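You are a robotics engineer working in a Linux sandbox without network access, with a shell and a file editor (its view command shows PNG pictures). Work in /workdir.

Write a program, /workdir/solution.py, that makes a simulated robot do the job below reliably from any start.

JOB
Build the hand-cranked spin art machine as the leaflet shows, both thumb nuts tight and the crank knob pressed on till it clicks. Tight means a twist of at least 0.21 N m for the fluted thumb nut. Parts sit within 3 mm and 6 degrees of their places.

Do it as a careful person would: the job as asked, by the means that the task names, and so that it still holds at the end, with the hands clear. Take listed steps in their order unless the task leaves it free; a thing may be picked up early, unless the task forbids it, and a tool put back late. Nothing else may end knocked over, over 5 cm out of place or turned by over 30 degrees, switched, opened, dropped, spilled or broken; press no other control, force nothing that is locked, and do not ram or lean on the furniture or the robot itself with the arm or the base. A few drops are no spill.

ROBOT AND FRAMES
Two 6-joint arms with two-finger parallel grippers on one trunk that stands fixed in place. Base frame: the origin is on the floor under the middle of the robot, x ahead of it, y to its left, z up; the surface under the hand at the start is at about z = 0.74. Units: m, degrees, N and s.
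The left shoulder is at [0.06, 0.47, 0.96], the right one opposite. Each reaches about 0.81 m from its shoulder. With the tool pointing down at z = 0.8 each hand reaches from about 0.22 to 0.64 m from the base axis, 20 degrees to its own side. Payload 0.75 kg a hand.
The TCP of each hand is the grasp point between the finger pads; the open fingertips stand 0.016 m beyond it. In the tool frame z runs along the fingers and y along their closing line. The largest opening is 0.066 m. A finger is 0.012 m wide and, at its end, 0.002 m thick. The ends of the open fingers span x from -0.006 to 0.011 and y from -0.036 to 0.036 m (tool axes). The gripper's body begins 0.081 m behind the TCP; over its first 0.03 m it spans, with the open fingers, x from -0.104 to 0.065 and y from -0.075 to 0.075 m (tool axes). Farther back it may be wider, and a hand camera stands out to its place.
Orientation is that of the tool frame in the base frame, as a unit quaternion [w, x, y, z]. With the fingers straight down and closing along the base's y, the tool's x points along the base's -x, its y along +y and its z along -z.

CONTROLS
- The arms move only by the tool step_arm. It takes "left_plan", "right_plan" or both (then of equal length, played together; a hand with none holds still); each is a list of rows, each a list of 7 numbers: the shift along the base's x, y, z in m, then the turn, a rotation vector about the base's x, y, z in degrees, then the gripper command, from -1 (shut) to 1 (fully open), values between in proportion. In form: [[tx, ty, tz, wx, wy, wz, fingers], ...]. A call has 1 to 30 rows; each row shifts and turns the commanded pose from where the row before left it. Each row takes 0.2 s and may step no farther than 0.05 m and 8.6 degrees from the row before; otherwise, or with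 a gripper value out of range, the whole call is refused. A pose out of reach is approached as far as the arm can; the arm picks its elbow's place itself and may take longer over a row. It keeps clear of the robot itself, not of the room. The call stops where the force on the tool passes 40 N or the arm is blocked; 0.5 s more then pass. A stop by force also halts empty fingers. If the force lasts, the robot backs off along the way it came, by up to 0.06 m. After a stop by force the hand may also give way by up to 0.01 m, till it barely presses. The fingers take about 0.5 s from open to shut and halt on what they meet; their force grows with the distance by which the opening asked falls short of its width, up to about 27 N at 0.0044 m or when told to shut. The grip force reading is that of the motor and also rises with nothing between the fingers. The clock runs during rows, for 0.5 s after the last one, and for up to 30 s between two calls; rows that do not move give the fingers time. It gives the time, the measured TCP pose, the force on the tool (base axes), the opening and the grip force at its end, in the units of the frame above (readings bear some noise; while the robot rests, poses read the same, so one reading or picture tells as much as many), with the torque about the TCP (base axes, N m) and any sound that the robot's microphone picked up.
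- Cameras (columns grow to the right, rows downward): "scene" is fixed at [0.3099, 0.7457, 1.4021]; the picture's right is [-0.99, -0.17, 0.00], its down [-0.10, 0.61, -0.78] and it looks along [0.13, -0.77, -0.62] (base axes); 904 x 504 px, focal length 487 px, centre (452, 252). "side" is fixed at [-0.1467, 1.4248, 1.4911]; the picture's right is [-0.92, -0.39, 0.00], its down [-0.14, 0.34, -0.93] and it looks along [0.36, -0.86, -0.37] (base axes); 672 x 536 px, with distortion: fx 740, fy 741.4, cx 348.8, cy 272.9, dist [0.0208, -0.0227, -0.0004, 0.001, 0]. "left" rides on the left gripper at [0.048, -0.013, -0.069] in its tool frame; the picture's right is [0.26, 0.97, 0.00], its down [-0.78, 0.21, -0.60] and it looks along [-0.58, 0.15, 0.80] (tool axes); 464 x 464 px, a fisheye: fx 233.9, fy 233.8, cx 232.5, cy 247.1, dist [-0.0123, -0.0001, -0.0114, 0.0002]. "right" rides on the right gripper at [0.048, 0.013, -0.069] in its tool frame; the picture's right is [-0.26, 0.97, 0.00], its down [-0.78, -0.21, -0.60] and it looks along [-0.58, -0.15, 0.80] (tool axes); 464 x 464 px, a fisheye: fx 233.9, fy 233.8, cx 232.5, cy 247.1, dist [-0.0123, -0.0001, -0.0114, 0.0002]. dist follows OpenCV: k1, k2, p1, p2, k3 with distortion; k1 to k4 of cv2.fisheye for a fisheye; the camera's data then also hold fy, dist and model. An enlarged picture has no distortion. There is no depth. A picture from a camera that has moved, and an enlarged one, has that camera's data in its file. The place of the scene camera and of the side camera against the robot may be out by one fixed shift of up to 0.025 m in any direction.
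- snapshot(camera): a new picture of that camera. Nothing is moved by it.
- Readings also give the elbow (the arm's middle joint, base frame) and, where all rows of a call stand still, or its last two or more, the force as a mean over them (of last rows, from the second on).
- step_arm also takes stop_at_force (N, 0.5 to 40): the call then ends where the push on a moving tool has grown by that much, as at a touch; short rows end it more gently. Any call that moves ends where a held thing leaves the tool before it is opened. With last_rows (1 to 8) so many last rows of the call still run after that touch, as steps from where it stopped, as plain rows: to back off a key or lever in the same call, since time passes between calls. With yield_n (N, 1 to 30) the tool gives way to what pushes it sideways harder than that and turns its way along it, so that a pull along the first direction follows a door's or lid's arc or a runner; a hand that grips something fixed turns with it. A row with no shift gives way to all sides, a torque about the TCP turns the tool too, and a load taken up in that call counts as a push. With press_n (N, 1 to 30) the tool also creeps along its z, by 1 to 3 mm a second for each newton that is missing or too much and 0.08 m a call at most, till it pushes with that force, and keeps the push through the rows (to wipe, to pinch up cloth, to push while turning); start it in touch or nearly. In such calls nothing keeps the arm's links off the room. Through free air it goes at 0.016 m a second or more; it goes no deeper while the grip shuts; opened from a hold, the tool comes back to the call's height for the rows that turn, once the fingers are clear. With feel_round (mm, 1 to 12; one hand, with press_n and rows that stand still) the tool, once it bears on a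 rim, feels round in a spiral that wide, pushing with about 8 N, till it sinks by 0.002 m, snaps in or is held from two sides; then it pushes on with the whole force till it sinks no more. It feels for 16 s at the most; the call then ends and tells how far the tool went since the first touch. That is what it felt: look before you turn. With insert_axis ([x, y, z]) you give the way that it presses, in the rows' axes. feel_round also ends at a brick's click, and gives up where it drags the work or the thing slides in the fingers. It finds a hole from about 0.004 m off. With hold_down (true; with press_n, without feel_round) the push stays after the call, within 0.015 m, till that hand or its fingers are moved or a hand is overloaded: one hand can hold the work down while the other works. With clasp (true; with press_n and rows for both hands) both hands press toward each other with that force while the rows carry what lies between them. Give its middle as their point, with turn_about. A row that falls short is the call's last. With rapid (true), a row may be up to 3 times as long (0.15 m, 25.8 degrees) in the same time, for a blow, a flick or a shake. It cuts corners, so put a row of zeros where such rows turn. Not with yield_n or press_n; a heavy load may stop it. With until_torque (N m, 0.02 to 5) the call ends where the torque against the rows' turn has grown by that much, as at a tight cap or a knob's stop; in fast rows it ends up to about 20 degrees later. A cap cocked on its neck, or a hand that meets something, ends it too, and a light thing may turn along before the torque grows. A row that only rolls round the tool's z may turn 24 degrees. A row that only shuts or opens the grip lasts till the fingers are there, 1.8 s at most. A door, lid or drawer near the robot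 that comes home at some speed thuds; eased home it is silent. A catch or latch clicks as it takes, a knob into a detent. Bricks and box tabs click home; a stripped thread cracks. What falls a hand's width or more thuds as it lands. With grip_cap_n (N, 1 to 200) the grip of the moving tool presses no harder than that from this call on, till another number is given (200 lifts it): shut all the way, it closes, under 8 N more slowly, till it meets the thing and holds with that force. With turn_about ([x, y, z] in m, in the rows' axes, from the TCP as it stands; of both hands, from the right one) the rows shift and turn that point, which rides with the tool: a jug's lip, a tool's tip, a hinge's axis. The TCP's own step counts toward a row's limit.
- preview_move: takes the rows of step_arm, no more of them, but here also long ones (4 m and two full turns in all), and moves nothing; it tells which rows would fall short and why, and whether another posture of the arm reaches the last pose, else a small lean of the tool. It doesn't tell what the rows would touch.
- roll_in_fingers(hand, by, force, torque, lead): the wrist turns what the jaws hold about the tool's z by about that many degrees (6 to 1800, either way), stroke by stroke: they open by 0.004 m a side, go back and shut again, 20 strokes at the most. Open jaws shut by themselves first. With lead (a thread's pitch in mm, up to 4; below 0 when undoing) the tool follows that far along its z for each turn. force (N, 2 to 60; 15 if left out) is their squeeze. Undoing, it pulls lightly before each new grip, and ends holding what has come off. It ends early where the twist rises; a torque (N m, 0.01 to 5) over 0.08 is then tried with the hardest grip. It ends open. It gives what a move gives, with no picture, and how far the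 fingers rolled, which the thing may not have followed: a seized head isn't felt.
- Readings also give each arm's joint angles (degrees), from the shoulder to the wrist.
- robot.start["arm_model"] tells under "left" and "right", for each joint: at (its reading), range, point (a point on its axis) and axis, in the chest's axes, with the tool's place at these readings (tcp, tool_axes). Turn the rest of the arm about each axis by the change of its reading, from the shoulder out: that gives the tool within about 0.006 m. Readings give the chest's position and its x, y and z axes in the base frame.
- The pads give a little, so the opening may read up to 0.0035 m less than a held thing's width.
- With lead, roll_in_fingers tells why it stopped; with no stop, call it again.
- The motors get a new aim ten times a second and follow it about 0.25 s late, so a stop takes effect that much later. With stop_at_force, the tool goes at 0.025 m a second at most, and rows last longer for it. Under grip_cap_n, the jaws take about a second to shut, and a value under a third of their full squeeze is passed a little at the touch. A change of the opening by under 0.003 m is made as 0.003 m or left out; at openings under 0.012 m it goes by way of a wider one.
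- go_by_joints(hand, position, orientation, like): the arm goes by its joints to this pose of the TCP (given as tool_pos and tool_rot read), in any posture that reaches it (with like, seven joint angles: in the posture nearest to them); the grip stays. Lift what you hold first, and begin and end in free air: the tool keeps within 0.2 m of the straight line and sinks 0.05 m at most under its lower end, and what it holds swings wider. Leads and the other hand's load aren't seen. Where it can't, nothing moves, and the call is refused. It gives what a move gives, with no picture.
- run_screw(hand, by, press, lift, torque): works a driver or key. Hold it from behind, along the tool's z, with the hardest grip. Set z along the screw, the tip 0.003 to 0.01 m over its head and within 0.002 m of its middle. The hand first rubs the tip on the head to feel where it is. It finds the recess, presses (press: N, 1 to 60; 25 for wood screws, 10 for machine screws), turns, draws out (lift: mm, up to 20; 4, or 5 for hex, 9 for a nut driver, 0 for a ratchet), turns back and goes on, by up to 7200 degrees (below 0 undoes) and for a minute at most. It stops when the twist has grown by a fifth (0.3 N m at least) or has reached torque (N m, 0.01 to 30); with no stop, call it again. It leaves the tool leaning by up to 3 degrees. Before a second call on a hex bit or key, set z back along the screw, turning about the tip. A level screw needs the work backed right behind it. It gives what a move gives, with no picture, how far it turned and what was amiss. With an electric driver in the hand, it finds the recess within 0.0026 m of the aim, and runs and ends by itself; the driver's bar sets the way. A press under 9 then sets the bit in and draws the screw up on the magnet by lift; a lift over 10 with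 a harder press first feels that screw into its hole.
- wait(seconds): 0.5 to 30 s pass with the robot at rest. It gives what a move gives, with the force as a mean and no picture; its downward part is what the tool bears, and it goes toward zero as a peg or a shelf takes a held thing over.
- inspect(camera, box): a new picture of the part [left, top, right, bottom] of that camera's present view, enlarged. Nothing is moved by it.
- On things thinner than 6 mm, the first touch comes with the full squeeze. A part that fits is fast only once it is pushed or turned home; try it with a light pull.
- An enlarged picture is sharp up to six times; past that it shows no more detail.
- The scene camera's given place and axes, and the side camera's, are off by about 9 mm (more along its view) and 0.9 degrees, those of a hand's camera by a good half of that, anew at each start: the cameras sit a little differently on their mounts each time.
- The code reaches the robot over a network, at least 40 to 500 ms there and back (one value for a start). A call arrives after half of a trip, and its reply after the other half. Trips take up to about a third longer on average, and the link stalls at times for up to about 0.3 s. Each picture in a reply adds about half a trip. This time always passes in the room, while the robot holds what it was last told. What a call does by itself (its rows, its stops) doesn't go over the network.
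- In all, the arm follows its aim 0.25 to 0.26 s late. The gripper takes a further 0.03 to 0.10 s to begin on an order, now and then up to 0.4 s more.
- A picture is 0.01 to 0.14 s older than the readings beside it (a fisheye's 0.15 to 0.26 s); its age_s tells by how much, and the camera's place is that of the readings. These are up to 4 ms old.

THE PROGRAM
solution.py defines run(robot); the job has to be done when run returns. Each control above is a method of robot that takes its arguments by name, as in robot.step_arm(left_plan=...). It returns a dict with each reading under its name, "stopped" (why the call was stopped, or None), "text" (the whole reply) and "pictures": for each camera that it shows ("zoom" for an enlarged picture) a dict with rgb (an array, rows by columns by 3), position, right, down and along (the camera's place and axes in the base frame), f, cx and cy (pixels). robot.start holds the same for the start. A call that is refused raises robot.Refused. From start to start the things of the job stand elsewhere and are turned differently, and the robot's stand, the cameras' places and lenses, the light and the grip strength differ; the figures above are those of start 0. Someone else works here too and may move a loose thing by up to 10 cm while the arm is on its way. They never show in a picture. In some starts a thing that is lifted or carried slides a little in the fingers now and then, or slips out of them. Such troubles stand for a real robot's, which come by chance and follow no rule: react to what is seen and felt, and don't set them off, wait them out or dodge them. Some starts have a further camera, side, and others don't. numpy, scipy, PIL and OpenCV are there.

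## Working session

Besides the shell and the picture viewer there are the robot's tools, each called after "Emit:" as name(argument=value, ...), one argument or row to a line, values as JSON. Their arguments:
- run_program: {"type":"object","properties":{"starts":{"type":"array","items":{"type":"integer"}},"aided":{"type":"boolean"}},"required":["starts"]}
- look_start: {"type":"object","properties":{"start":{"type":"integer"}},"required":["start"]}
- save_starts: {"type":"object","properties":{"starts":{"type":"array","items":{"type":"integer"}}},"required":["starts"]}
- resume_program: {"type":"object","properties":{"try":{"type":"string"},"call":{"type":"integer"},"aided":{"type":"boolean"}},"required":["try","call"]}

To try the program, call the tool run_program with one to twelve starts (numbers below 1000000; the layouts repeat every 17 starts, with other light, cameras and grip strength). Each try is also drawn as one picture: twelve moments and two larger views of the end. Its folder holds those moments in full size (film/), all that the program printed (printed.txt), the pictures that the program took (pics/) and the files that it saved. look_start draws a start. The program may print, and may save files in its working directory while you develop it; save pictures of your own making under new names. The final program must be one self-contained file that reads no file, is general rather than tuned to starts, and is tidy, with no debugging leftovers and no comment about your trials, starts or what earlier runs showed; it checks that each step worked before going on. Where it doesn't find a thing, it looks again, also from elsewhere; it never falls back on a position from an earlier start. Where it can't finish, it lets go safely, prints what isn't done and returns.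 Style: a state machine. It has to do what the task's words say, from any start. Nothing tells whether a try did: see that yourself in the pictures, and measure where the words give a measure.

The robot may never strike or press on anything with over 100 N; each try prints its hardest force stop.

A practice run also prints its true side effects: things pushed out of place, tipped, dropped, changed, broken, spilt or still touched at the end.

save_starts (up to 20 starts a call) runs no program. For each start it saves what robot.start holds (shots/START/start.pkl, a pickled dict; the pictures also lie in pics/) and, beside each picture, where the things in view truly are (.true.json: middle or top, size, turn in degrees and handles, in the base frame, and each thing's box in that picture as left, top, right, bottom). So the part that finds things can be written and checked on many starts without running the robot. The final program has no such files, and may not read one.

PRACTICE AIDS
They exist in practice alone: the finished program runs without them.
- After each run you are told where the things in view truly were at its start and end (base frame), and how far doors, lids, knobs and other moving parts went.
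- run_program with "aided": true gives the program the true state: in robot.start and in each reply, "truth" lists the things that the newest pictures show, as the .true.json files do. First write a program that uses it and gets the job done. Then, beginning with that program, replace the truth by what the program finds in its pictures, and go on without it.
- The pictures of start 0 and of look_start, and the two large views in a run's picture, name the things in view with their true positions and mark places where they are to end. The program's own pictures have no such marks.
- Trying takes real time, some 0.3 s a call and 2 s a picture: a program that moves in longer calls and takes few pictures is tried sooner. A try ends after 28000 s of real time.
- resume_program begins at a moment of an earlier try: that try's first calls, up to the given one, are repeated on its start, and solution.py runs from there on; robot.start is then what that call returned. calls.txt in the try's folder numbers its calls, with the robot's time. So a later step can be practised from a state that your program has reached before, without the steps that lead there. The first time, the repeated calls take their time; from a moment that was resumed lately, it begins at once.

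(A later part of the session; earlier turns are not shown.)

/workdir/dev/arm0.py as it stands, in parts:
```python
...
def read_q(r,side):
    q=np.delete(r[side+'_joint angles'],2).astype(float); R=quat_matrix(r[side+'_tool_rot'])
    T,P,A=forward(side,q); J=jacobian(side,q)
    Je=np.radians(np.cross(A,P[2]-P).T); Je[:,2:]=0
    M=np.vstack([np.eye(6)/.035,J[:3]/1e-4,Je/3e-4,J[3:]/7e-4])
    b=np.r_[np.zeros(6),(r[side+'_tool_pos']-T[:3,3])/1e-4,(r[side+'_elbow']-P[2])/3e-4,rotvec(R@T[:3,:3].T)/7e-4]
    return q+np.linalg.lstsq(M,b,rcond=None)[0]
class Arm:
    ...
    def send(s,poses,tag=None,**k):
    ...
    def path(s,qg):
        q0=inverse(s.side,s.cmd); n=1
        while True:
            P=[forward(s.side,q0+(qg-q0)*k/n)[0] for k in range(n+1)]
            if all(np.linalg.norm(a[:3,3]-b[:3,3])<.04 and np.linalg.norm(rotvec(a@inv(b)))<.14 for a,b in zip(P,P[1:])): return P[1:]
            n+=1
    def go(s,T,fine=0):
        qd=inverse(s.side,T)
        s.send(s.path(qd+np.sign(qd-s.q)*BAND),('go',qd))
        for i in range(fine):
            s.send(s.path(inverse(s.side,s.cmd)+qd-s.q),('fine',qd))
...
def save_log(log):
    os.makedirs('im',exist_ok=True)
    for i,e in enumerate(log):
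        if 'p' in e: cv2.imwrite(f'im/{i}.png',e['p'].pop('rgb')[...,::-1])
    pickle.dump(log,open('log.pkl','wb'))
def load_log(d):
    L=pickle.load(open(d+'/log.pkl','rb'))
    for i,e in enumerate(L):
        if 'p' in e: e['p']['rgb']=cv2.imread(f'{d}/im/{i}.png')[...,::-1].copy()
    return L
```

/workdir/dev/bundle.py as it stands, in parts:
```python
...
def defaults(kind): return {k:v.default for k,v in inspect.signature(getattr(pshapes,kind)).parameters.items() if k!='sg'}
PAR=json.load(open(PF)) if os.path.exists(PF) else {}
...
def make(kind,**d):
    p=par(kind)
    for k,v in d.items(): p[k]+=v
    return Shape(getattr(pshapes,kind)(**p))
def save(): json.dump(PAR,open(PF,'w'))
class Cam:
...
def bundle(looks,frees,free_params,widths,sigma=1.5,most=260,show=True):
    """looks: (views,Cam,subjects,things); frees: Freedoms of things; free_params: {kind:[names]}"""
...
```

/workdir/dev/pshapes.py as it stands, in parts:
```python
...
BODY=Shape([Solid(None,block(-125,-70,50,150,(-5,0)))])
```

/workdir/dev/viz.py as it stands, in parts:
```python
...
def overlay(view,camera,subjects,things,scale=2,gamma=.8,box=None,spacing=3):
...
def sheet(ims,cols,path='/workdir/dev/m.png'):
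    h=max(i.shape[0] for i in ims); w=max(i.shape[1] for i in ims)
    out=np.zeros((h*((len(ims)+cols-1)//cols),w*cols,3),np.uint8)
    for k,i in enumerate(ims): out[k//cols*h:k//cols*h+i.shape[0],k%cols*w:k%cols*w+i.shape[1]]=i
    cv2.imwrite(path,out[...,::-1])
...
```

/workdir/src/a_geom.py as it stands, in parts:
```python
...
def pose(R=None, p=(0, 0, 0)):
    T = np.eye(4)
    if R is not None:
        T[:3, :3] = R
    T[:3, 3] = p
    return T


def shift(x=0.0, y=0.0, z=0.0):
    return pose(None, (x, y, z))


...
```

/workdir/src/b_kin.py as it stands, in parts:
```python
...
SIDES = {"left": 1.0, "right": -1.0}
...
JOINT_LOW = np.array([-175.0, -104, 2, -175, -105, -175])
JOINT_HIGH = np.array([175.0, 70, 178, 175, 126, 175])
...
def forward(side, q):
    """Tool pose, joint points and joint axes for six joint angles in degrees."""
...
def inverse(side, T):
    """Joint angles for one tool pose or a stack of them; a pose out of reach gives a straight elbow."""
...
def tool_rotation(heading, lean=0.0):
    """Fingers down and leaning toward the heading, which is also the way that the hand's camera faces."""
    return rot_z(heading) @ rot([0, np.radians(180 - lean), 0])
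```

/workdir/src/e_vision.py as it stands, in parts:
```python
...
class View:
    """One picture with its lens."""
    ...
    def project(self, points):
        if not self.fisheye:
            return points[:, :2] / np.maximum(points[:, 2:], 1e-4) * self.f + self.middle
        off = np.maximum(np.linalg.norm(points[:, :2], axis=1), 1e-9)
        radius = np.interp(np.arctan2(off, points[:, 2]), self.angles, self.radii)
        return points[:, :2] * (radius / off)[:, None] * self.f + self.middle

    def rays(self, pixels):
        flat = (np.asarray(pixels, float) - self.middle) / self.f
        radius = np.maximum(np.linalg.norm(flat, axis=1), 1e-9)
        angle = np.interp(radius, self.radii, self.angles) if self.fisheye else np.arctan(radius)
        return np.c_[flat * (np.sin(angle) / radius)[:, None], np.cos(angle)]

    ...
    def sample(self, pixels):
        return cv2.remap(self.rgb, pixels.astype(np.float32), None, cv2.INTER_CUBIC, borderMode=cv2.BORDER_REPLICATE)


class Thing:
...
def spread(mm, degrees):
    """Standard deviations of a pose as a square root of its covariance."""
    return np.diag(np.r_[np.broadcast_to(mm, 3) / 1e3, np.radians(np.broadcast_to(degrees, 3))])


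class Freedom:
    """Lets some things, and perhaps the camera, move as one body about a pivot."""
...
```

View /workdir/dev/m.png

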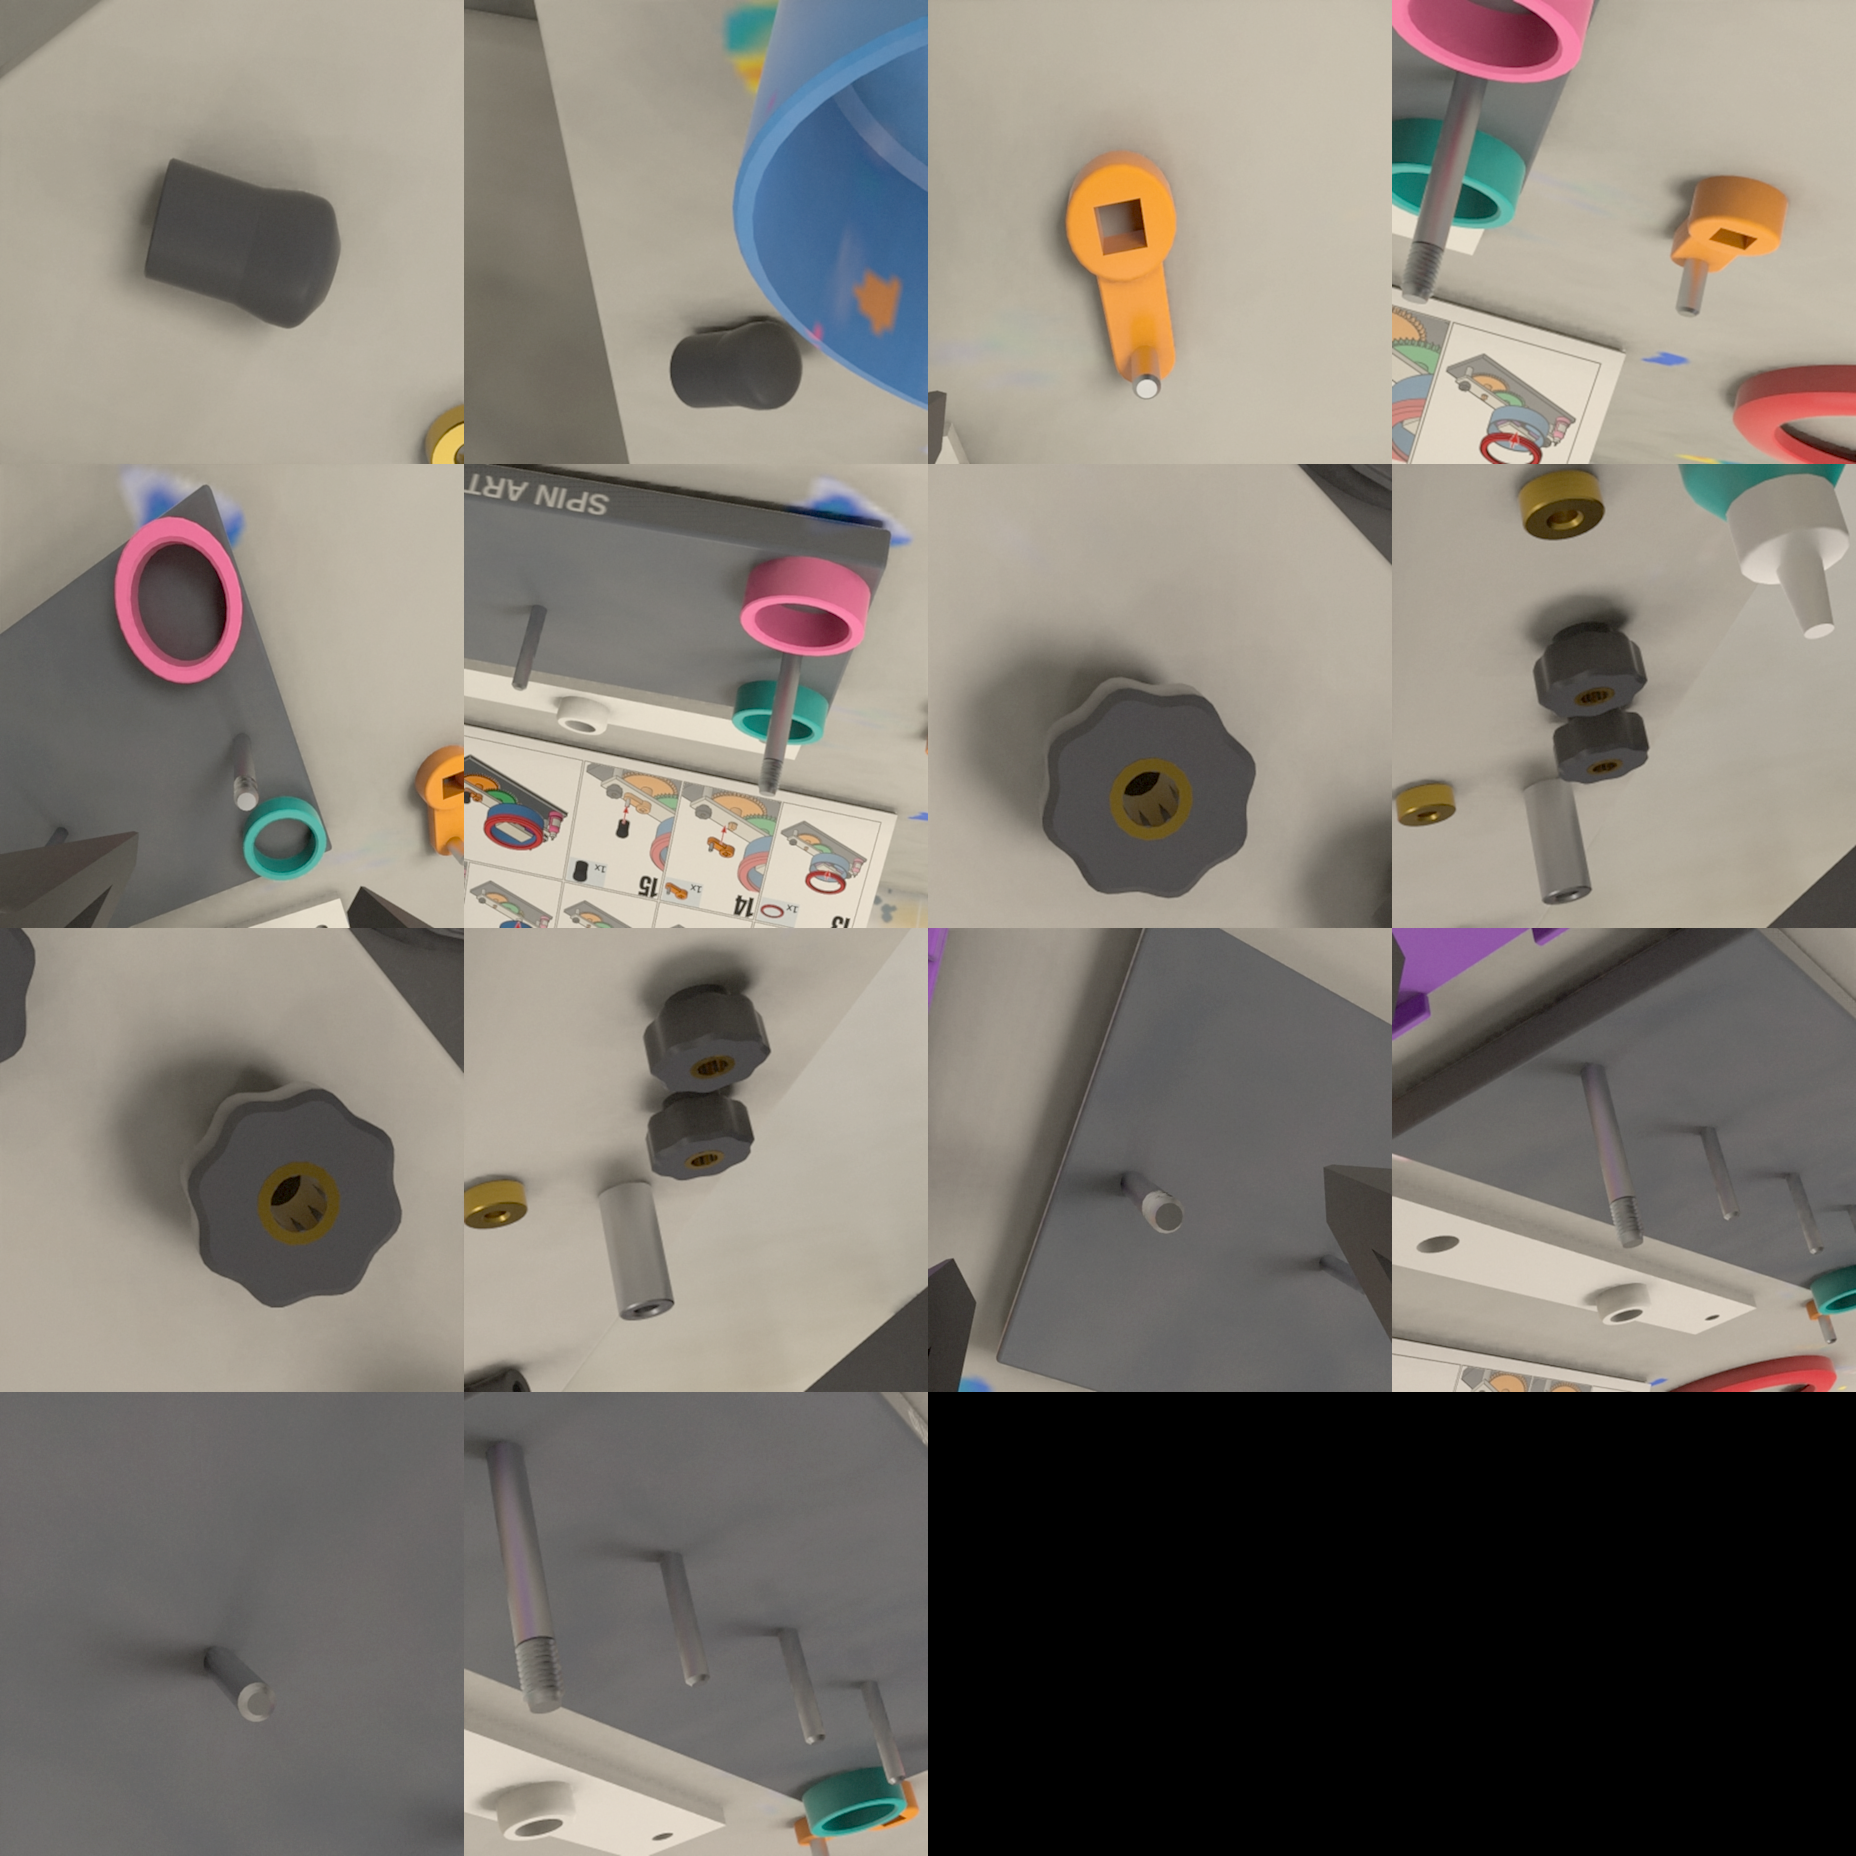

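```bash
cd /workdir; cat > dev/t9.py <<'E'
from bundle import *
import time
W=pickle.load(open('dev/W.pkl','rb'))
PAR['base'].update(z0=3,H=17,L=360,W=142,top=75,ph=45,hh=31,s0=-158,s1=158,p0=-56,p1=11.5,p2=85,hx=-158)
kinds={n for w in W.values() for n,_ in w['things']}; S={k:make(k) for k in kinds}
FA,FB=make('fingerA'),make('finger')
def hand(H,o): return [Thing('-',FA,H@shift(y=-o/2)),Thing('-',FB,H@shift(y=o/2)),Thing('-',BODY,H)]
looks=[];frees=[];keep={}
for st,w in W.items():
    if st not in(5,1): continue
    L=load_log(f'runs/008_start{st}'); T=[Thing(n,S[n],P) for n,P in w['things']]
    V=[View(e['p']) for e in L if e['kind']=='scene' and e['tag']=='tile']
    cam=Cam(w['scene'],spread(9,.8)); looks.append((V,cam,T,T)); cams={}
    for t in T: frees.append(Freedom(spread([1.5,1.5,0],[0,0,2]) if t.name!='knob' else spread(2,3),t.pose[:3,3],[t]))
    for k,(i,c) in enumerate(w['cams'].items()):
        e=L[i]; zoom=L[i+1]['kind']=='pic' and L[i+1]['box']
        if not zoom and (e['tag']!='rand' or k%3): continue
        cams[i]=Cam(c,spread(2,.6)); V=[View(e['p'])]+([View(L[i+1]['p'])] if zoom else [])
        sub=[t for t in T if np.linalg.norm(t.pose[:3,3]-c[:3,3])<.45]
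        looks.append((V,cams[i],sub,T+hand(c@inv(w['mount'][e['side']]),.066)))
    keep[st]=(T,cam,cams); del L
fp={k:list(defaults(k)) for k in kinds if k!='pink'}
for k,ps in dict(base=['c','pr','sr','L'],bush=['H'],pillar=['H'],crank=['ch','H','tip'],double=['ch','H','tip'],spindle=['ch','H'],canvas=['c'],bowl=['H'],ring=['H','ri'],cradle=['H'],teal=['H'],bridge=['H']).items():
    fp[k]=[p for p in fp[k] if p not in ps]
t=time.time(); print(len(looks))
bundle(looks,frees,fp,[10,6,4,3,2,1.5],sigma=1.5,most=160)
save(); print(time.time()-t)
for st,(T,cam,cams) in keep.items(): W[st].update(things=[(t.name,t.pose) for t in T],scene=cam.pose); W[st]['cams'].update({i:c.pose for i,c in cams.items()})
pickle.dump(W,open('dev/W.pkl','wb'))
E
cp dev/W.pkl dev/W0.pkl; cp dev/params.json dev/params0.json; time python dev/t9.py
```

```text
82
w 10 support 0.876 59968 rms 3.06
w 6 support 0.867 58080 rms 1.89
w 4 support 0.839 61265 rms 1.306
w 3 support 0.808 60052 rms 1.021
w 2 support 0.751 59969 rms 0.739
w 1.5 support 0.698 60197 rms 0.594
arm R=13.88, H=13.47, a=11.76, w=17.85, T=9.59, px=38.30, pr=3.89, ph=27.65
knob r0=10.82, r1=10.73, z1=17.81?, R=12.35, z2=26.87?, r3=12.17, z3=30.69, r4=7.77, H=35.39
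cradle L=109.61, W=57.02, z0=13.18, z1=17.10, tx=3.57, ty=2.25, g=36.54, hr=16.54?
ring R=86.50, z1=12.46, Rt=82.82, r=66.95, zi=8.36
nut R=14.87, d=0.74, z0=4.55, H=19.67, cr=8.25, ir=5.47, r=2.53, c=1.50, w=6.12
canvas L=99.53, W=49.38, H=15.89
double root=46.95, z0=8.88, z1=16.97, w0=5.25, w1=1.12, hr=10.80, r=3.05?
bush R=9.92, r=3.44, c=0.50, ci=1.01
spindle root=14.34, tip=20.21, z0=8.93?, z1=17.22, w0=4.98?, w1=0.26?, fr=12.68, hr=10.86, hz=30.52, sr=7.92, sz=57.14?, a=11.68, c=1.77
bridge L=352.88, W=41.54, T=5.64, s0=-158.84?, s1=157.45?, hr=4.73, bx=-56.52, cx=84.71?, cr=8.79, br=12.54, c=3.35
pillar R=8.93, r=4.36, c=0.39, ci=0.99
crank root=52.09, T=7.99, w0=6.78?, w1=0.24, hr=10.66, hz=30.65?, sr=7.80, sz=41.18?, a=11.13?, c=1.63?
base W=143.27, H=16.12, hx=-158.22, hy=49.82, hr=20.39, hri=15.60, hh=30.80?, s0=-158.11, s1=158.07, top=73.13, p0=-56.18, p1=11.42, p2=85.00, ph=46.70, hc=0.90?, z0=3.23
teal R=14.64, z1=55.87, z2=63.69, r2=9.38, cr=9.34, z3=73.92, n0=3.96, n1=2.53
bowl R=81.53, r=78.05, F=6.76, sr=18.20, si=14.61, sh=11.22, c=1.06
227.73221945762634
real	3m51.232s
user	3m48.688s
sys	0m0.649s
```

```bash
cd /workdir; cat > dev/t10.py <<'E'
from bundle import *
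W=pickle.load(open('dev/W.pkl','rb'))
kinds={n for w in W.values() for n,_ in w['things']}; S={k:make(k) for k in kinds}
w=W[5]; L=load_log('runs/008_start5'); T=[Thing(n,S[n],P) for n,P in w['things']]
FA,FB=make('fingerA'),make('finger')
def hand(H,o): return [Thing('-',FA,H@shift(y=-o/2)),Thing('-',FB,H@shift(y=o/2)),Thing('-',BODY,H)]
ims=[]
for a in sys.argv[1:]:
    i=int(a); e=L[i]; c=w['cams'][i-1 if e['box'] else i]
    ims.append(overlay(View(e['p']),c,T,T+hand(c@inv(w['mount'][e['side']]),.066),scale=1.4,gamma=.6,spacing=5))
sheet(ims,3)
E
python dev/t10.py 114 115 121 261 267 273 109 249 100
```

```text
(no output)
```

View /workdir/dev/m.png

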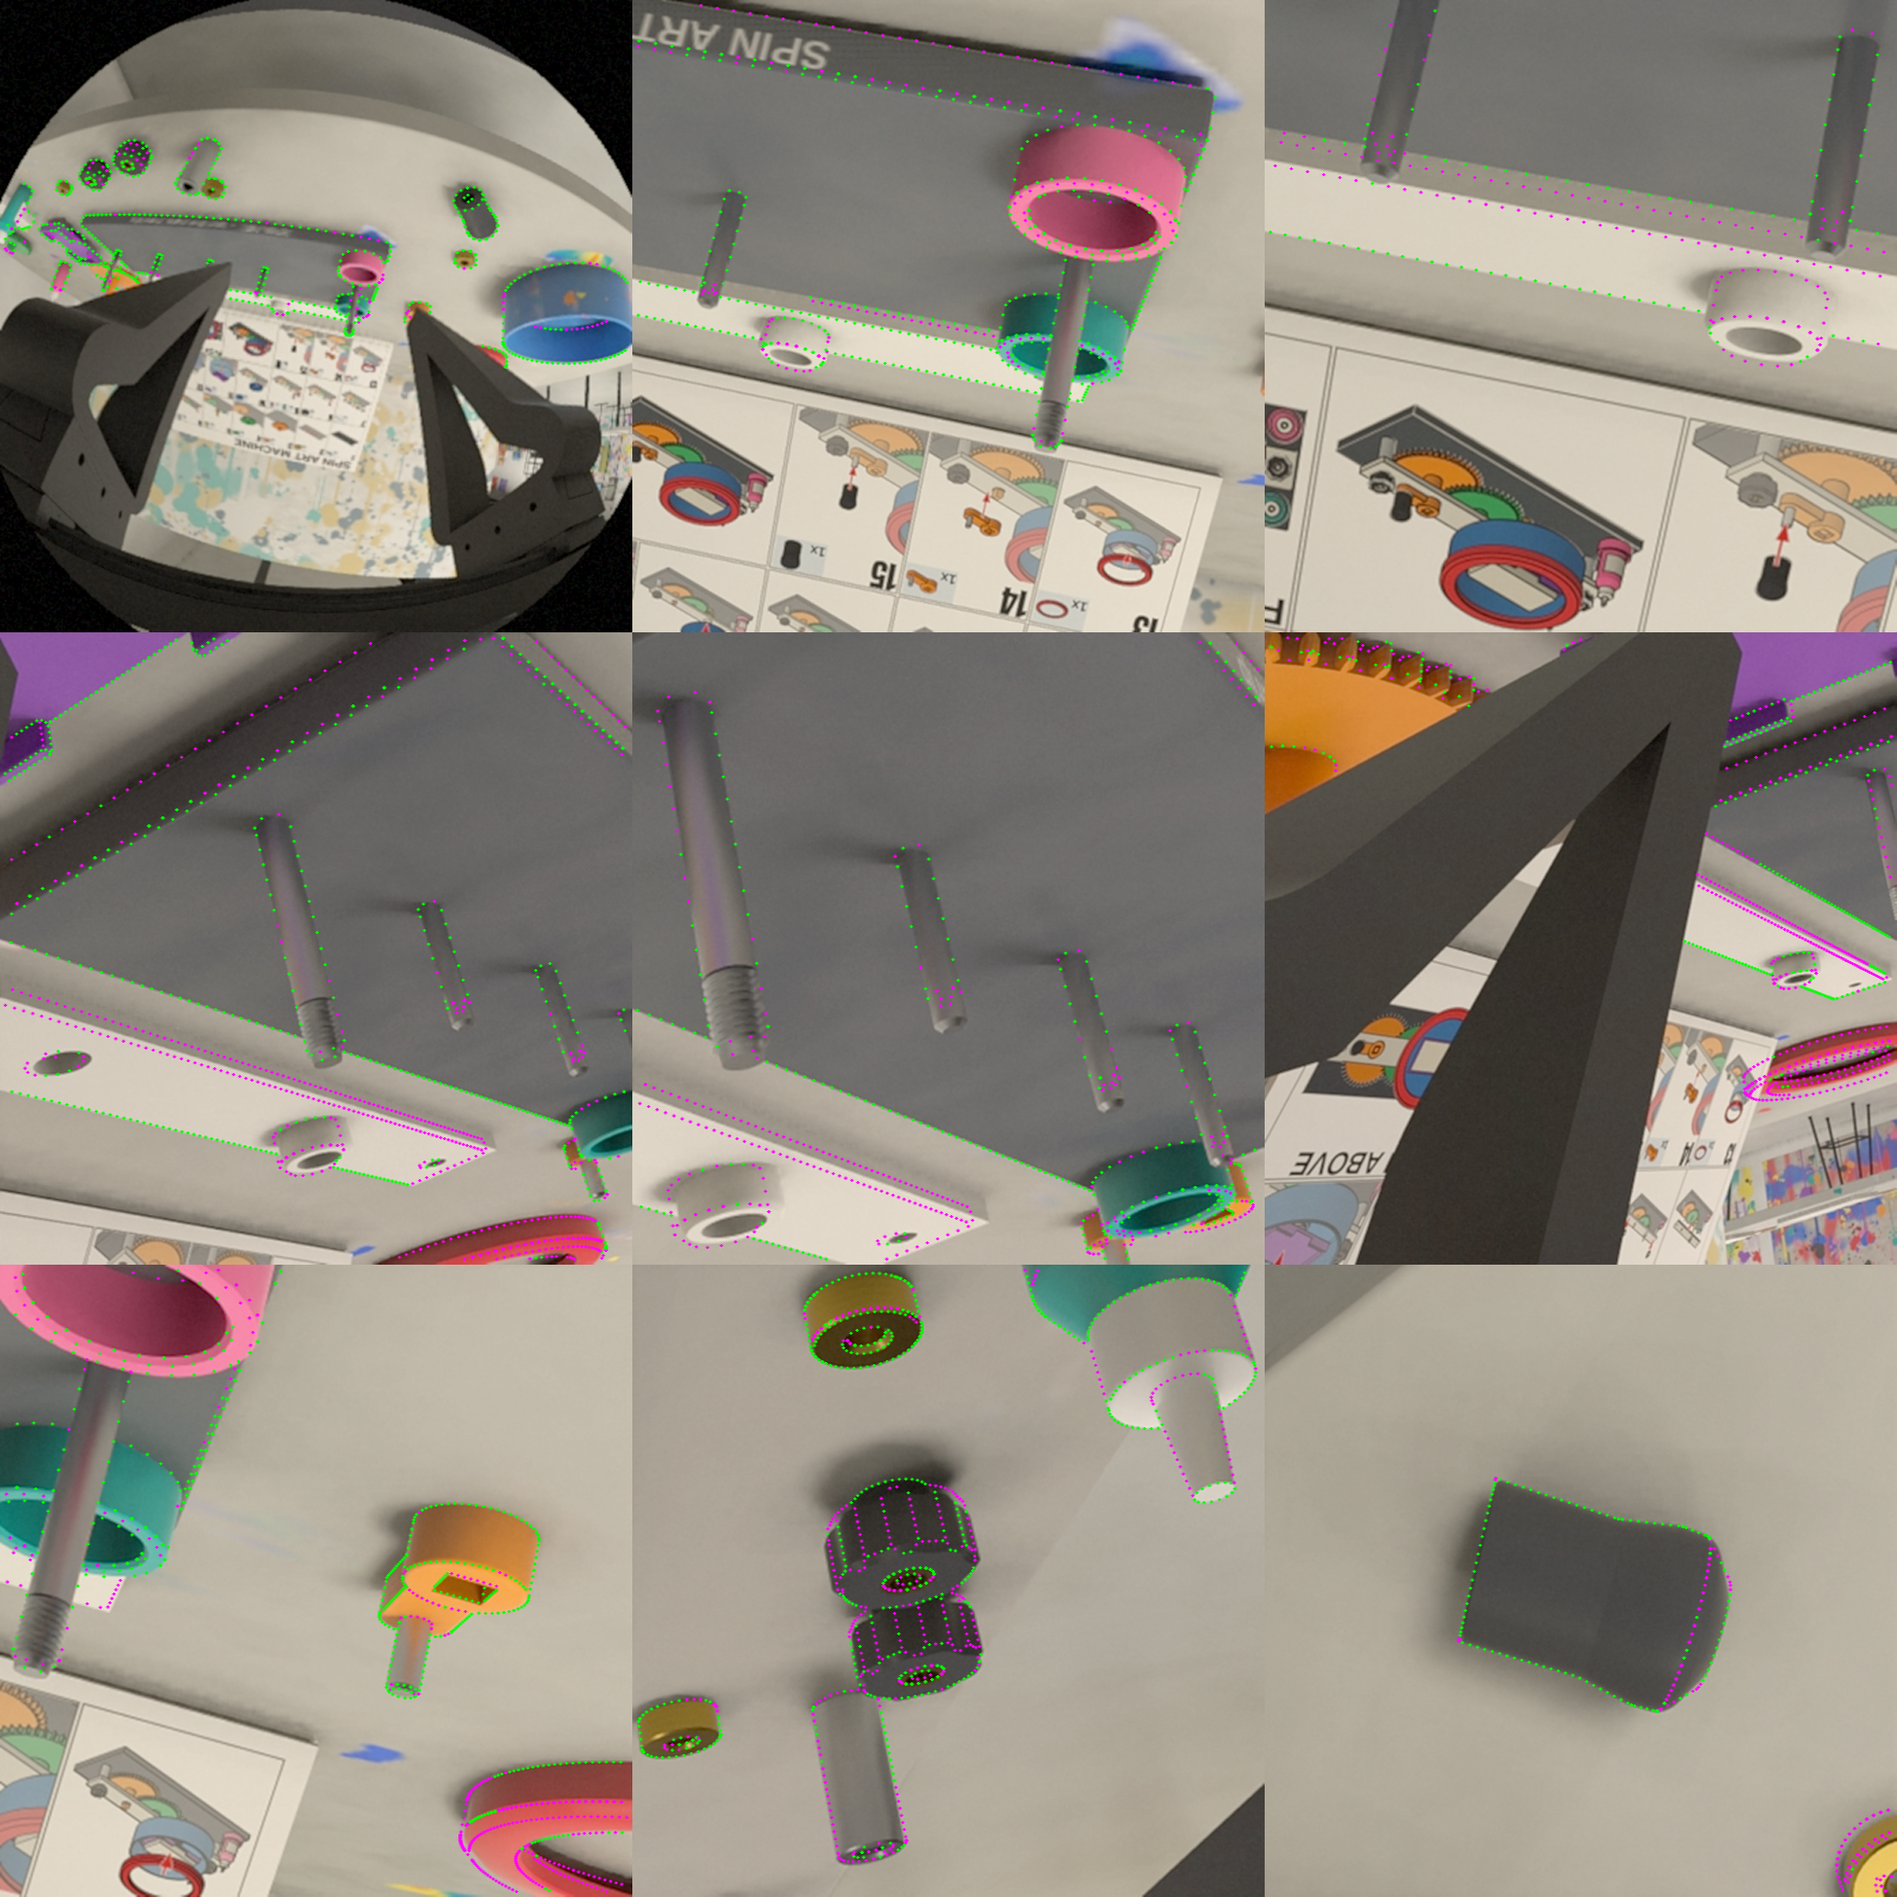

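```bash
cd /workdir; cat > dev/t11.py <<'E'
from bundle import *
L=load_log('runs/008_start5')
for i,e in enumerate(L):
    if e['kind']=='pic' and e['box'] and (i%2==0):
        z=View(e['p']); f=View(L[i-1]['p'])
        g=np.stack(np.meshgrid(np.arange(z.size[0]),np.arange(z.size[1])),-1).reshape(-1,2)
        w=f.sample(f.project(z.rays(g)).reshape(z.size[1],z.size[0],2)).mean(-1)
        s=z.f[0]/f.f[0]; a=cv2.GaussianBlur(z.rgb.mean(-1),(0,0),.8*s)
        M=np.eye(2,3,dtype=np.float32)
        try: cc,M=cv2.findTransformECC(a,w,M,cv2.MOTION_AFFINE,(3,60,1e-5),None,1)
        except Exception as x: continue
        c=np.array([*z.size/2,1]); d=(M@c-c[:2])/s
        print(i,e['side'],e['box'],round(s,1),'shift(fisheye px)',d,'scale',((M[:,:2]-np.eye(2))*100).ravel(),round(cc,3), np.abs(z.given-f.given).max().round(5))
print({k:v for k,v in L[69]['p'].items() if k!='rgb'}); print({k:v for k,v in L[70]['p'].items() if k!='rgb'})
E
python dev/t11.py
```

```text
70 left [192, 114, 268, 190] 4.9 shift(fisheye px) [0.41 1.71] scale [-3.46  1.35  3.18 -3.68] 0.984 0.00041
76 left [199, 112, 275, 188] 4.9 shift(fisheye px) [-0.55  1.1 ] scale [-2.12 -1.87  0.61 -2.37] 0.983 0.00046
82 left [188, 103, 289, 203] 3.7 shift(fisheye px) [-8.71  3.66] scale [-0.32  3.24 -0.58 -3.01] 0.983 0.00055
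88 left [111, 22, 363, 274] 0.5 shift(fisheye px) [-2.26  5.39] scale [-7.05  5.94  2.74 -3.12] 0.746 0.0022
94 left [111, 37, 349, 275] 1.1 shift(fisheye px) [4.21 5.32] scale [-0.85 -2.09  0.14 -3.15] 0.989 0.0007
100 left [187, 102, 282, 197] 3.8 shift(fisheye px) [-3.32 -3.38] scale [-1.96  1.99  0.57  0.92] 0.992 0.00096
106 left [178, 90, 304, 216] 2.8 shift(fisheye px) [-7.88  5.09] scale [-6.05  3.54  2.73 -3.19] 0.968 0.00052
112 left [131, 54, 328, 251] 1.6 shift(fisheye px) [0.71 4.21] scale [-1.38 -0.25 -0.34 -2.58] 0.995 0.00091
118 left [165, 102, 285, 222] 3.1 shift(fisheye px) [-1.93  0.66] scale [-1.9   0.92  0.22 -1.5 ] 0.992 0.00081
126 left [132, 110, 332, 310] 1.9 shift(fisheye px) [-0.25 -0.06] scale [0.24 0.08 0.04 0.05] 0.998 7e-05
132 left [132, 110, 332, 310] 1.9 shift(fisheye px) [-0.36 -0.05] scale [0.39 0.13 0.05 0.1 ] 0.998 0.0
192 right [197, 118, 273, 194] 5.0 shift(fisheye px) [-0.07 -0.97] scale [-1.1  -0.55 -0.62 -3.28] 0.992 0.00043
198 right [135, 65, 324, 253] 1.7 shift(fisheye px) [1.13 1.28] scale [-0.02 -0.89  0.22 -0.86] 0.987 0.00043
204 right [147, 69, 314, 236] 2.0 shift(fisheye px) [-1.23  0.83] scale [ 0.21  0.63 -0.34 -0.74] 0.988 0.00062
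210 right [154, 74, 312, 231] 2.2 shift(fisheye px) [-0.38  5.65] scale [ 0.15  0.73 -1.51 -6.62] 0.984 0.00102
216 right [149, 69, 250, 170] 2.9 shift(fisheye px) [2.62 1.18] scale [-1.45 -1.34 -0.27 -1.15] 0.995 0.00022
222 right [132, 70, 330, 268] 1.7 shift(fisheye px) [1.48 4.83] scale [ 1.77 -0.87  0.64 -1.76] 0.974 0.00438
228 right [137, 87, 335, 285] 1.8 shift(fisheye px) [-0.42  0.37] scale [ 0.24 -0.07  0.16  0.04] 0.993 0.00114
234 right [140, 108, 312, 280] 2.2 shift(fisheye px) [1.22 2.02] scale [ 0.56 -1.06  0.59 -0.78] 0.991 0.00025
240 right [137, 94, 320, 277] 2.0 shift(fisheye px) [-0.24 -0.59] scale [-0.1  -0.2   0.02  0.12] 0.993 6e-05
246 right [193, 161, 274, 241] 5.4 shift(fisheye px) [2.98 0.83] scale [-1.29 -1.55 -0.33 -1.27] 0.994 0.0002
252 right [193, 158, 274, 239] 5.3 shift(fisheye px) [2.17 1.89] scale [-0.36 -0.65 -0.38 -1.53] 0.993 0.00031
258 right [159, 109, 320, 270] 2.4 shift(fisheye px) [0.55 1.37] scale [ 0.13 -0.82  0.49 -1.12] 0.993 0.00026
264 right [187, 145, 290, 248] 4.1 shift(fisheye px) [1.45 6.97] scale [-7.02 -2.81 -0.6   0.3 ] 0.899 0.00133
270 right [105, 156, 286, 337] 2.1 shift(fisheye px) [-0.14  5.58] scale [ 3.72 -1.04  0.75  1.35] 0.976 0.0046
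278 right [132, 110, 332, 310] 1.9 shift(fisheye px) [-0.13 -0.15] scale [0.19 0.07 0.02 0.15] 0.992 5e-05
284 right [132, 110, 332, 310] 1.9 shift(fisheye px) [-0.12 -0.17] scale [ 0.02 -0.21 -0.    0.15] 0.995 6e-05
{'position': array([0.32, 0.05, 0.92]), 'right': array([ 0.67,  0.74, -0.03]), 'down': array([ 0.57, -0.5 ,  0.65]), 'along': array([ 0.47, -0.45, -0.76]), 'f': 233.9, 'cx': 232.5, 'cy': 247.1, 'fy': 233.8, 'dist': array([-0.01, -0.  , -0.01,  0.  ]), 'model': 'fisheye', 'age_s': 0.212}
{'position': array([0.32, 0.05, 0.92]), 'right': array([ 0.67,  0.74, -0.03]), 'down': array([ 0.57, -0.5 ,  0.65]), 'along': array([ 0.47, -0.45, -0.76]), 'f': 1154.0, 'cx': 245.9, 'cy': 751.4, 'age_s': 0.219}
```

```bash
cd /workdir
python - <<'E'
import re
s=open('dev/t9.py').read()
s=s.replace("PAR['base'].update(z0=3,H=17,L=360,W=142,top=75,ph=45,hh=31,s0=-158,s1=158,p0=-56,p1=11.5,p2=85,hx=-158)",
"PAR['base'].update(z0=3,H=16,L=360,W=144,top=75,ph=52,hh=31,s0=-158,s1=158,p0=-56,p1=11.5,p2=85,hx=-158);PAR['bridge'].update(W=45,T=8,br=14,c=1.5,L=352,s0=-158,s1=158,bx=-56,cx=85)\nPAR['crank'].update(w0=5.5,w1=1.3);PAR['spindle'].update(w0=5,w1=1.2,a=11);PAR['nut'].update(d=1.6,w=3,r=3.6,c=1)")
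s=s.replace("""cams[i]=Cam(c,spread(2,.6)); V=[View(e['p'])]+([View(L[i+1]['p'])] if zoom else [])
        sub=[t for t in T if np.linalg.norm(t.pose[:3,3]-c[:3,3])<.45]
        looks.append((V,cams[i],sub,T+hand(c@inv(w['mount'][e['side']]),.066)))""",
"""sub=[t for t in T if np.linalg.norm(t.pose[:3,3]-c[:3,3])<.45]
        for j in (i,i+1)[:1+bool(zoom)]:
            V=[View(L[j]['p'])]; A=T+hand(c@inv(w['mount'][e['side']]),.066)
            if j>i: c=Fit(V,c,sub,A,[Freedom(spread(1.5,.5),c[:3,3],camera=True)],rounds=4).camera
            cams[j]=Cam(c,spread(2,.6)); looks.append((V,cams[j],sub,A))""")
s=s.replace("[10,6,4,3,2,1.5]","[5,3,2,2,1.5,1.2]")
open('dev/t9.py','w').write(s)
E
cp dev/W0.pkl dev/W.pkl
nohup python dev/t9.py > dev/t9.out 2>&1 &
cat > solution.py <<'E'
import sys; sys.path.insert(0,'/workdir/dev')
from arm0 import *
def run(robot):
    log=[dict(kind='start',r=robot.start)]
    tr=robot.start['truth']
    tr=tr['things'] if isinstance(tr,dict) else tr
    base=[t for t in tr if t['name']=='spin art base'][0]
    arms={s:Arm(robot,s,log) for s in SIDES}
    rng=np.random.default_rng(int(base['centre'][0]*1000)+1)
    def park(s): arms[s].go(pose(tool_rotation(20*SIDES[s]),(0.33,0.6*SIDES[s],1.03)))
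    def snap(a,tag,box=None):
        r=robot.inspect(camera=a.side,box=box) if box else robot.snapshot(camera=a.side)
        p=r['pictures']['zoom' if box else a.side]
        try: q=read_q(r,a.side)
        except KeyError: q=a.q
        log.append(dict(kind='pic',side=a.side,p=p,q=q,tag=tag,box=box,grip=a.grip,t=r.get('t'),cmd=a.cmd,keys=list(r)))
    def settle(a):
        r=robot.wait(seconds=1.0); a.q=read_q(r,a.side); r.pop('truth',None); log.append(dict(kind='wait',side=a.side,r=r,q=a.q,cmd=a.cmd))
    for s in SIDES: park(s)
    for s,a in arms.items():
        settle(a); snap(a,('fingers',1)); snap(a,('fingers',1),[132,110,332,310])
        n=0
        while n<26:
            p=np.array(base['centre'])+[rng.uniform(-.2,.03),rng.uniform(-.08,.25)*SIDES[s],0]; p[2]=rng.uniform(.87,.95)
            hd=np.degrees(np.arctan2(*(base['centre']-p)[1::-1]))*.7+rng.uniform(-60,60)
            T=pose(tool_rotation(hd,rng.uniform(-15,30)),p); q=inverse(s,T)
            if q[2]<22 or (q<JOINT_LOW+5).any() or (q>JOINT_HIGH-3).any(): continue
            n+=1; a.go(T)
            if n<=3:
                for k in range(6): snap(a,'settle')
            settle(a); snap(a,'rand')
            if n%13==0:
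                q0=inverse(s,a.cmd)
                for k in range(1,33):
                    ph=k/np.array([16,32,16,11,8,13.]); tri=2/np.pi*np.arcsin(np.sin(2*np.pi*ph))
                    a.send([forward(s,q0+tri*[1,2,1.5,1.5,1.2,1.5])[0]],'tri'); snap(a,'tri0') if k<0 else None
                    r=robot.wait(seconds=.5); a.q=read_q(r,s); snap(a,'tri')
        park(s)
    save_log(log)
E
```

```text
(no output)
```

Emit:
run_program(
  starts=[5,1,11],
  aided=true,
)

```text
start 5: the program ran to its end; ended at 492 s after 586 calls; force stops 0; side effects: none; picture: runs/009_start5/film.png
truly, at the start (base frame, m): spin art base middle [0.474, -0.011, 0.777], turned -88.0 degrees; brass bush middle [0.355, 0.011, 0.744], turned 89.0 degrees; brass bush middle [0.392, 0.235, 0.744], turned -23.0 degrees; brass bush middle [0.348, -0.183, 0.744], turned -168.0 degrees; crank gear middle [0.618, -0.28, 0.767], turned -74.0 degrees; double gear middle [0.48, -0.498, 0.755], turned 85.0 degrees; spindle gear middle [0.376, -0.505, 0.775], turned -138.0 degrees; spacer pillar middle [0.288, -0.286, 0.76], turned 117.0 degrees; spacer pillar middle [0.309, 0.02, 0.76], turned -116.0 degrees; bridge bar middle [0.606, -0.009, 0.75], turned -90.0 degrees; spin paint bottle middle [0.601, -0.425, 0.784], turned 25.0 degrees; spin paint bottle middle [0.34, -0.276, 0.784], turned 103.0 degrees; splash bowl middle [0.407, 0.383, 0.766], turned -73.0 degrees; canvas cradle middle [0.468, -0.267, 0.752], turned 3.0 degrees; mini canvas middle [0.37, -0.362, 0.748], turned 11.0 degrees; guard ring middle [0.715, 0.391, 0.748], turned 94.0 degrees
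truly, at the end (base frame, m): spin art base middle [0.474, -0.011, 0.777], turned -88.0 degrees; brass bush middle [0.355, 0.011, 0.744], turned 89.0 degrees; brass bush middle [0.392, 0.235, 0.744], turned -23.0 degrees; brass bush middle [0.348, -0.183, 0.744], turned -168.0 degrees; crank gear middle [0.618, -0.28, 0.767], turned -74.0 degrees; double gear middle [0.48, -0.498, 0.755], turned 85.0 degrees; spindle gear middle [0.376, -0.505, 0.775], turned -138.0 degrees; spacer pillar middle [0.288, -0.286, 0.76], turned 117.0 degrees; spacer pillar middle [0.309, 0.02, 0.76], turned -116.0 degrees; bridge bar middle [0.606, -0.009, 0.75], turned -90.0 degrees; spin paint bottle middle [0.601, -0.425, 0.784], turned 25.0 degrees; spin paint bottle middle [0.34, -0.276, 0.784], turned 103.0 degrees; splash bowl middle [0.407, 0.383, 0.766], turned -73.0 degrees; canvas cradle middle [0.468, -0.267, 0.752], turned 3.0 degrees; mini canvas middle [0.37, -0.362, 0.748], turned 11.0 degrees; guard ring middle [0.715, 0.391, 0.748], turned 94.0 degrees

start 1: the program ran to its end; ended at 627 s after 586 calls; force stops 0; side effects: none; picture: runs/009_start1/film.png
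truly, at the start (base frame, m): spin art base middle [0.418, 0.028, 0.777], turned -92.0 degrees; brass bush middle [0.243, 0.215, 0.744], turned 22.0 degrees; brass bush middle [0.284, 0.185, 0.744], turned -76.0 degrees; brass bush middle [0.258, -0.032, 0.744], turned -64.0 degrees; crank gear middle [0.546, -0.265, 0.767], turned -89.0 degrees; double gear middle [0.368, -0.459, 0.755], turned 32.0 degrees; spindle gear middle [0.591, -0.405, 0.775], turned -146.0 degrees; spacer pillar middle [0.259, -0.15, 0.76], turned 1.0 degrees; spacer pillar middle [0.267, 0.095, 0.76], turned 73.0 degrees; bridge bar middle [0.584, 0.013, 0.75], turned -86.0 degrees; spin paint bottle middle [0.275, -0.241, 0.784], turned 12.0 degrees; spin paint bottle middle [0.451, -0.327, 0.784], turned 86.0 degrees; splash bowl middle [0.34, 0.352, 0.766], turned -168.0 degrees; canvas cradle middle [0.368, -0.261, 0.752], turned -6.0 degrees; mini canvas middle [0.293, -0.344, 0.748], turned -2.0 degrees; guard ring middle [0.624, 0.423, 0.748], turned -110.0 degrees
truly, at the end (base frame, m): spin art base middle [0.418, 0.028, 0.777], turned -92.0 degrees; brass bush middle [0.243, 0.215, 0.744], turned 22.0 degrees; brass bush middle [0.284, 0.185, 0.744], turned -76.0 degrees; brass bush middle [0.258, -0.032, 0.744], turned -64.0 degrees; crank gear middle [0.546, -0.265, 0.767], turned -89.0 degrees; double gear middle [0.368, -0.459, 0.755], turned 32.0 degrees; spindle gear middle [0.591, -0.405, 0.775], turned -146.0 degrees; spacer pillar middle [0.259, -0.15, 0.76], turned 1.0 degrees; spacer pillar middle [0.267, 0.095, 0.76], turned 73.0 degrees; bridge bar middle [0.584, 0.013, 0.75], turned -86.0 degrees; spin paint bottle middle [0.275, -0.241, 0.784], turned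 12.0 degrees; spin paint bottle middle [0.451, -0.327, 0.784], turned 86.0 degrees; splash bowl middle [0.34, 0.352, 0.766], turned -168.0 degrees; canvas cradle middle [0.368, -0.261, 0.752], turned -6.0 degrees; mini canvas middle [0.293, -0.344, 0.748], turned -2.0 degrees; guard ring middle [0.624, 0.423, 0.748], turned -110.0 degrees

start 11: the program ran to its end; ended at 536 s after 586 calls; force stops 0; side effects: none; picture: runs/009_start11/film.png
truly, at the start (base frame, m): spin art base middle [0.384, 0.05, 0.777], turned -90.0 degrees; brass bush middle [0.283, 0.197, 0.744], turned 15.0 degrees; brass bush middle [0.212, 0.079, 0.744], turned -7.0 degrees; brass bush middle [0.272, 0.075, 0.744], turned -125.0 degrees; crank gear middle [0.546, -0.234, 0.767], turned -84.0 degrees; double gear middle [0.397, -0.319, 0.755], turned -89.0 degrees; spindle gear middle [0.482, -0.413, 0.775], turned 108.0 degrees; spacer pillar middle [0.225, 0.022, 0.76], turned 27.0 degrees; spacer pillar middle [0.347, -0.228, 0.76], turned -146.0 degrees; bridge bar middle [0.543, 0.051, 0.75], turned -89.0 degrees; spin paint bottle middle [0.234, -0.479, 0.784], turned -9.0 degrees; spin paint bottle middle [0.563, -0.414, 0.784], turned 140.0 degrees; splash bowl middle [0.327, 0.381, 0.766], turned -87.0 degrees; canvas cradle middle [0.356, -0.505, 0.752], turned 21.0 degrees; mini canvas middle [0.275, -0.339, 0.748], turned 44.0 degrees; guard ring middle [0.558, 0.433, 0.748], turned 66.0 degrees
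truly, at the end (base frame, m): spin art base middle [0.384, 0.05, 0.777], turned -90.0 degrees; brass bush middle [0.283, 0.197, 0.744], turned 15.0 degrees; brass bush middle [0.212, 0.079, 0.744], turned -7.0 degrees; brass bush middle [0.272, 0.075, 0.744], turned -125.0 degrees; crank gear middle [0.546, -0.234, 0.767], turned -84.0 degrees; double gear middle [0.397, -0.319, 0.755], turned -89.0 degrees; spindle gear middle [0.482, -0.413, 0.775], turned 108.0 degrees; spacer pillar middle [0.225, 0.022, 0.76], turned 27.0 degrees; spacer pillar middle [0.347, -0.228, 0.76], turned -146.0 degrees; bridge bar middle [0.543, 0.051, 0.75], turned -89.0 degrees; spin paint bottle middle [0.234, -0.479, 0.784], turned -9.0 degrees; spin paint bottle middle [0.563, -0.414, 0.784], turned 140.0 degrees; splash bowl middle [0.327, 0.381, 0.766], turned -87.0 degrees; canvas cradle middle [0.356, -0.505, 0.752], turned 21.0 degrees; mini canvas middle [0.275, -0.339, 0.748], turned 44.0 degrees; guard ring middle [0.558, 0.433, 0.748], turned 66.0 degrees
```

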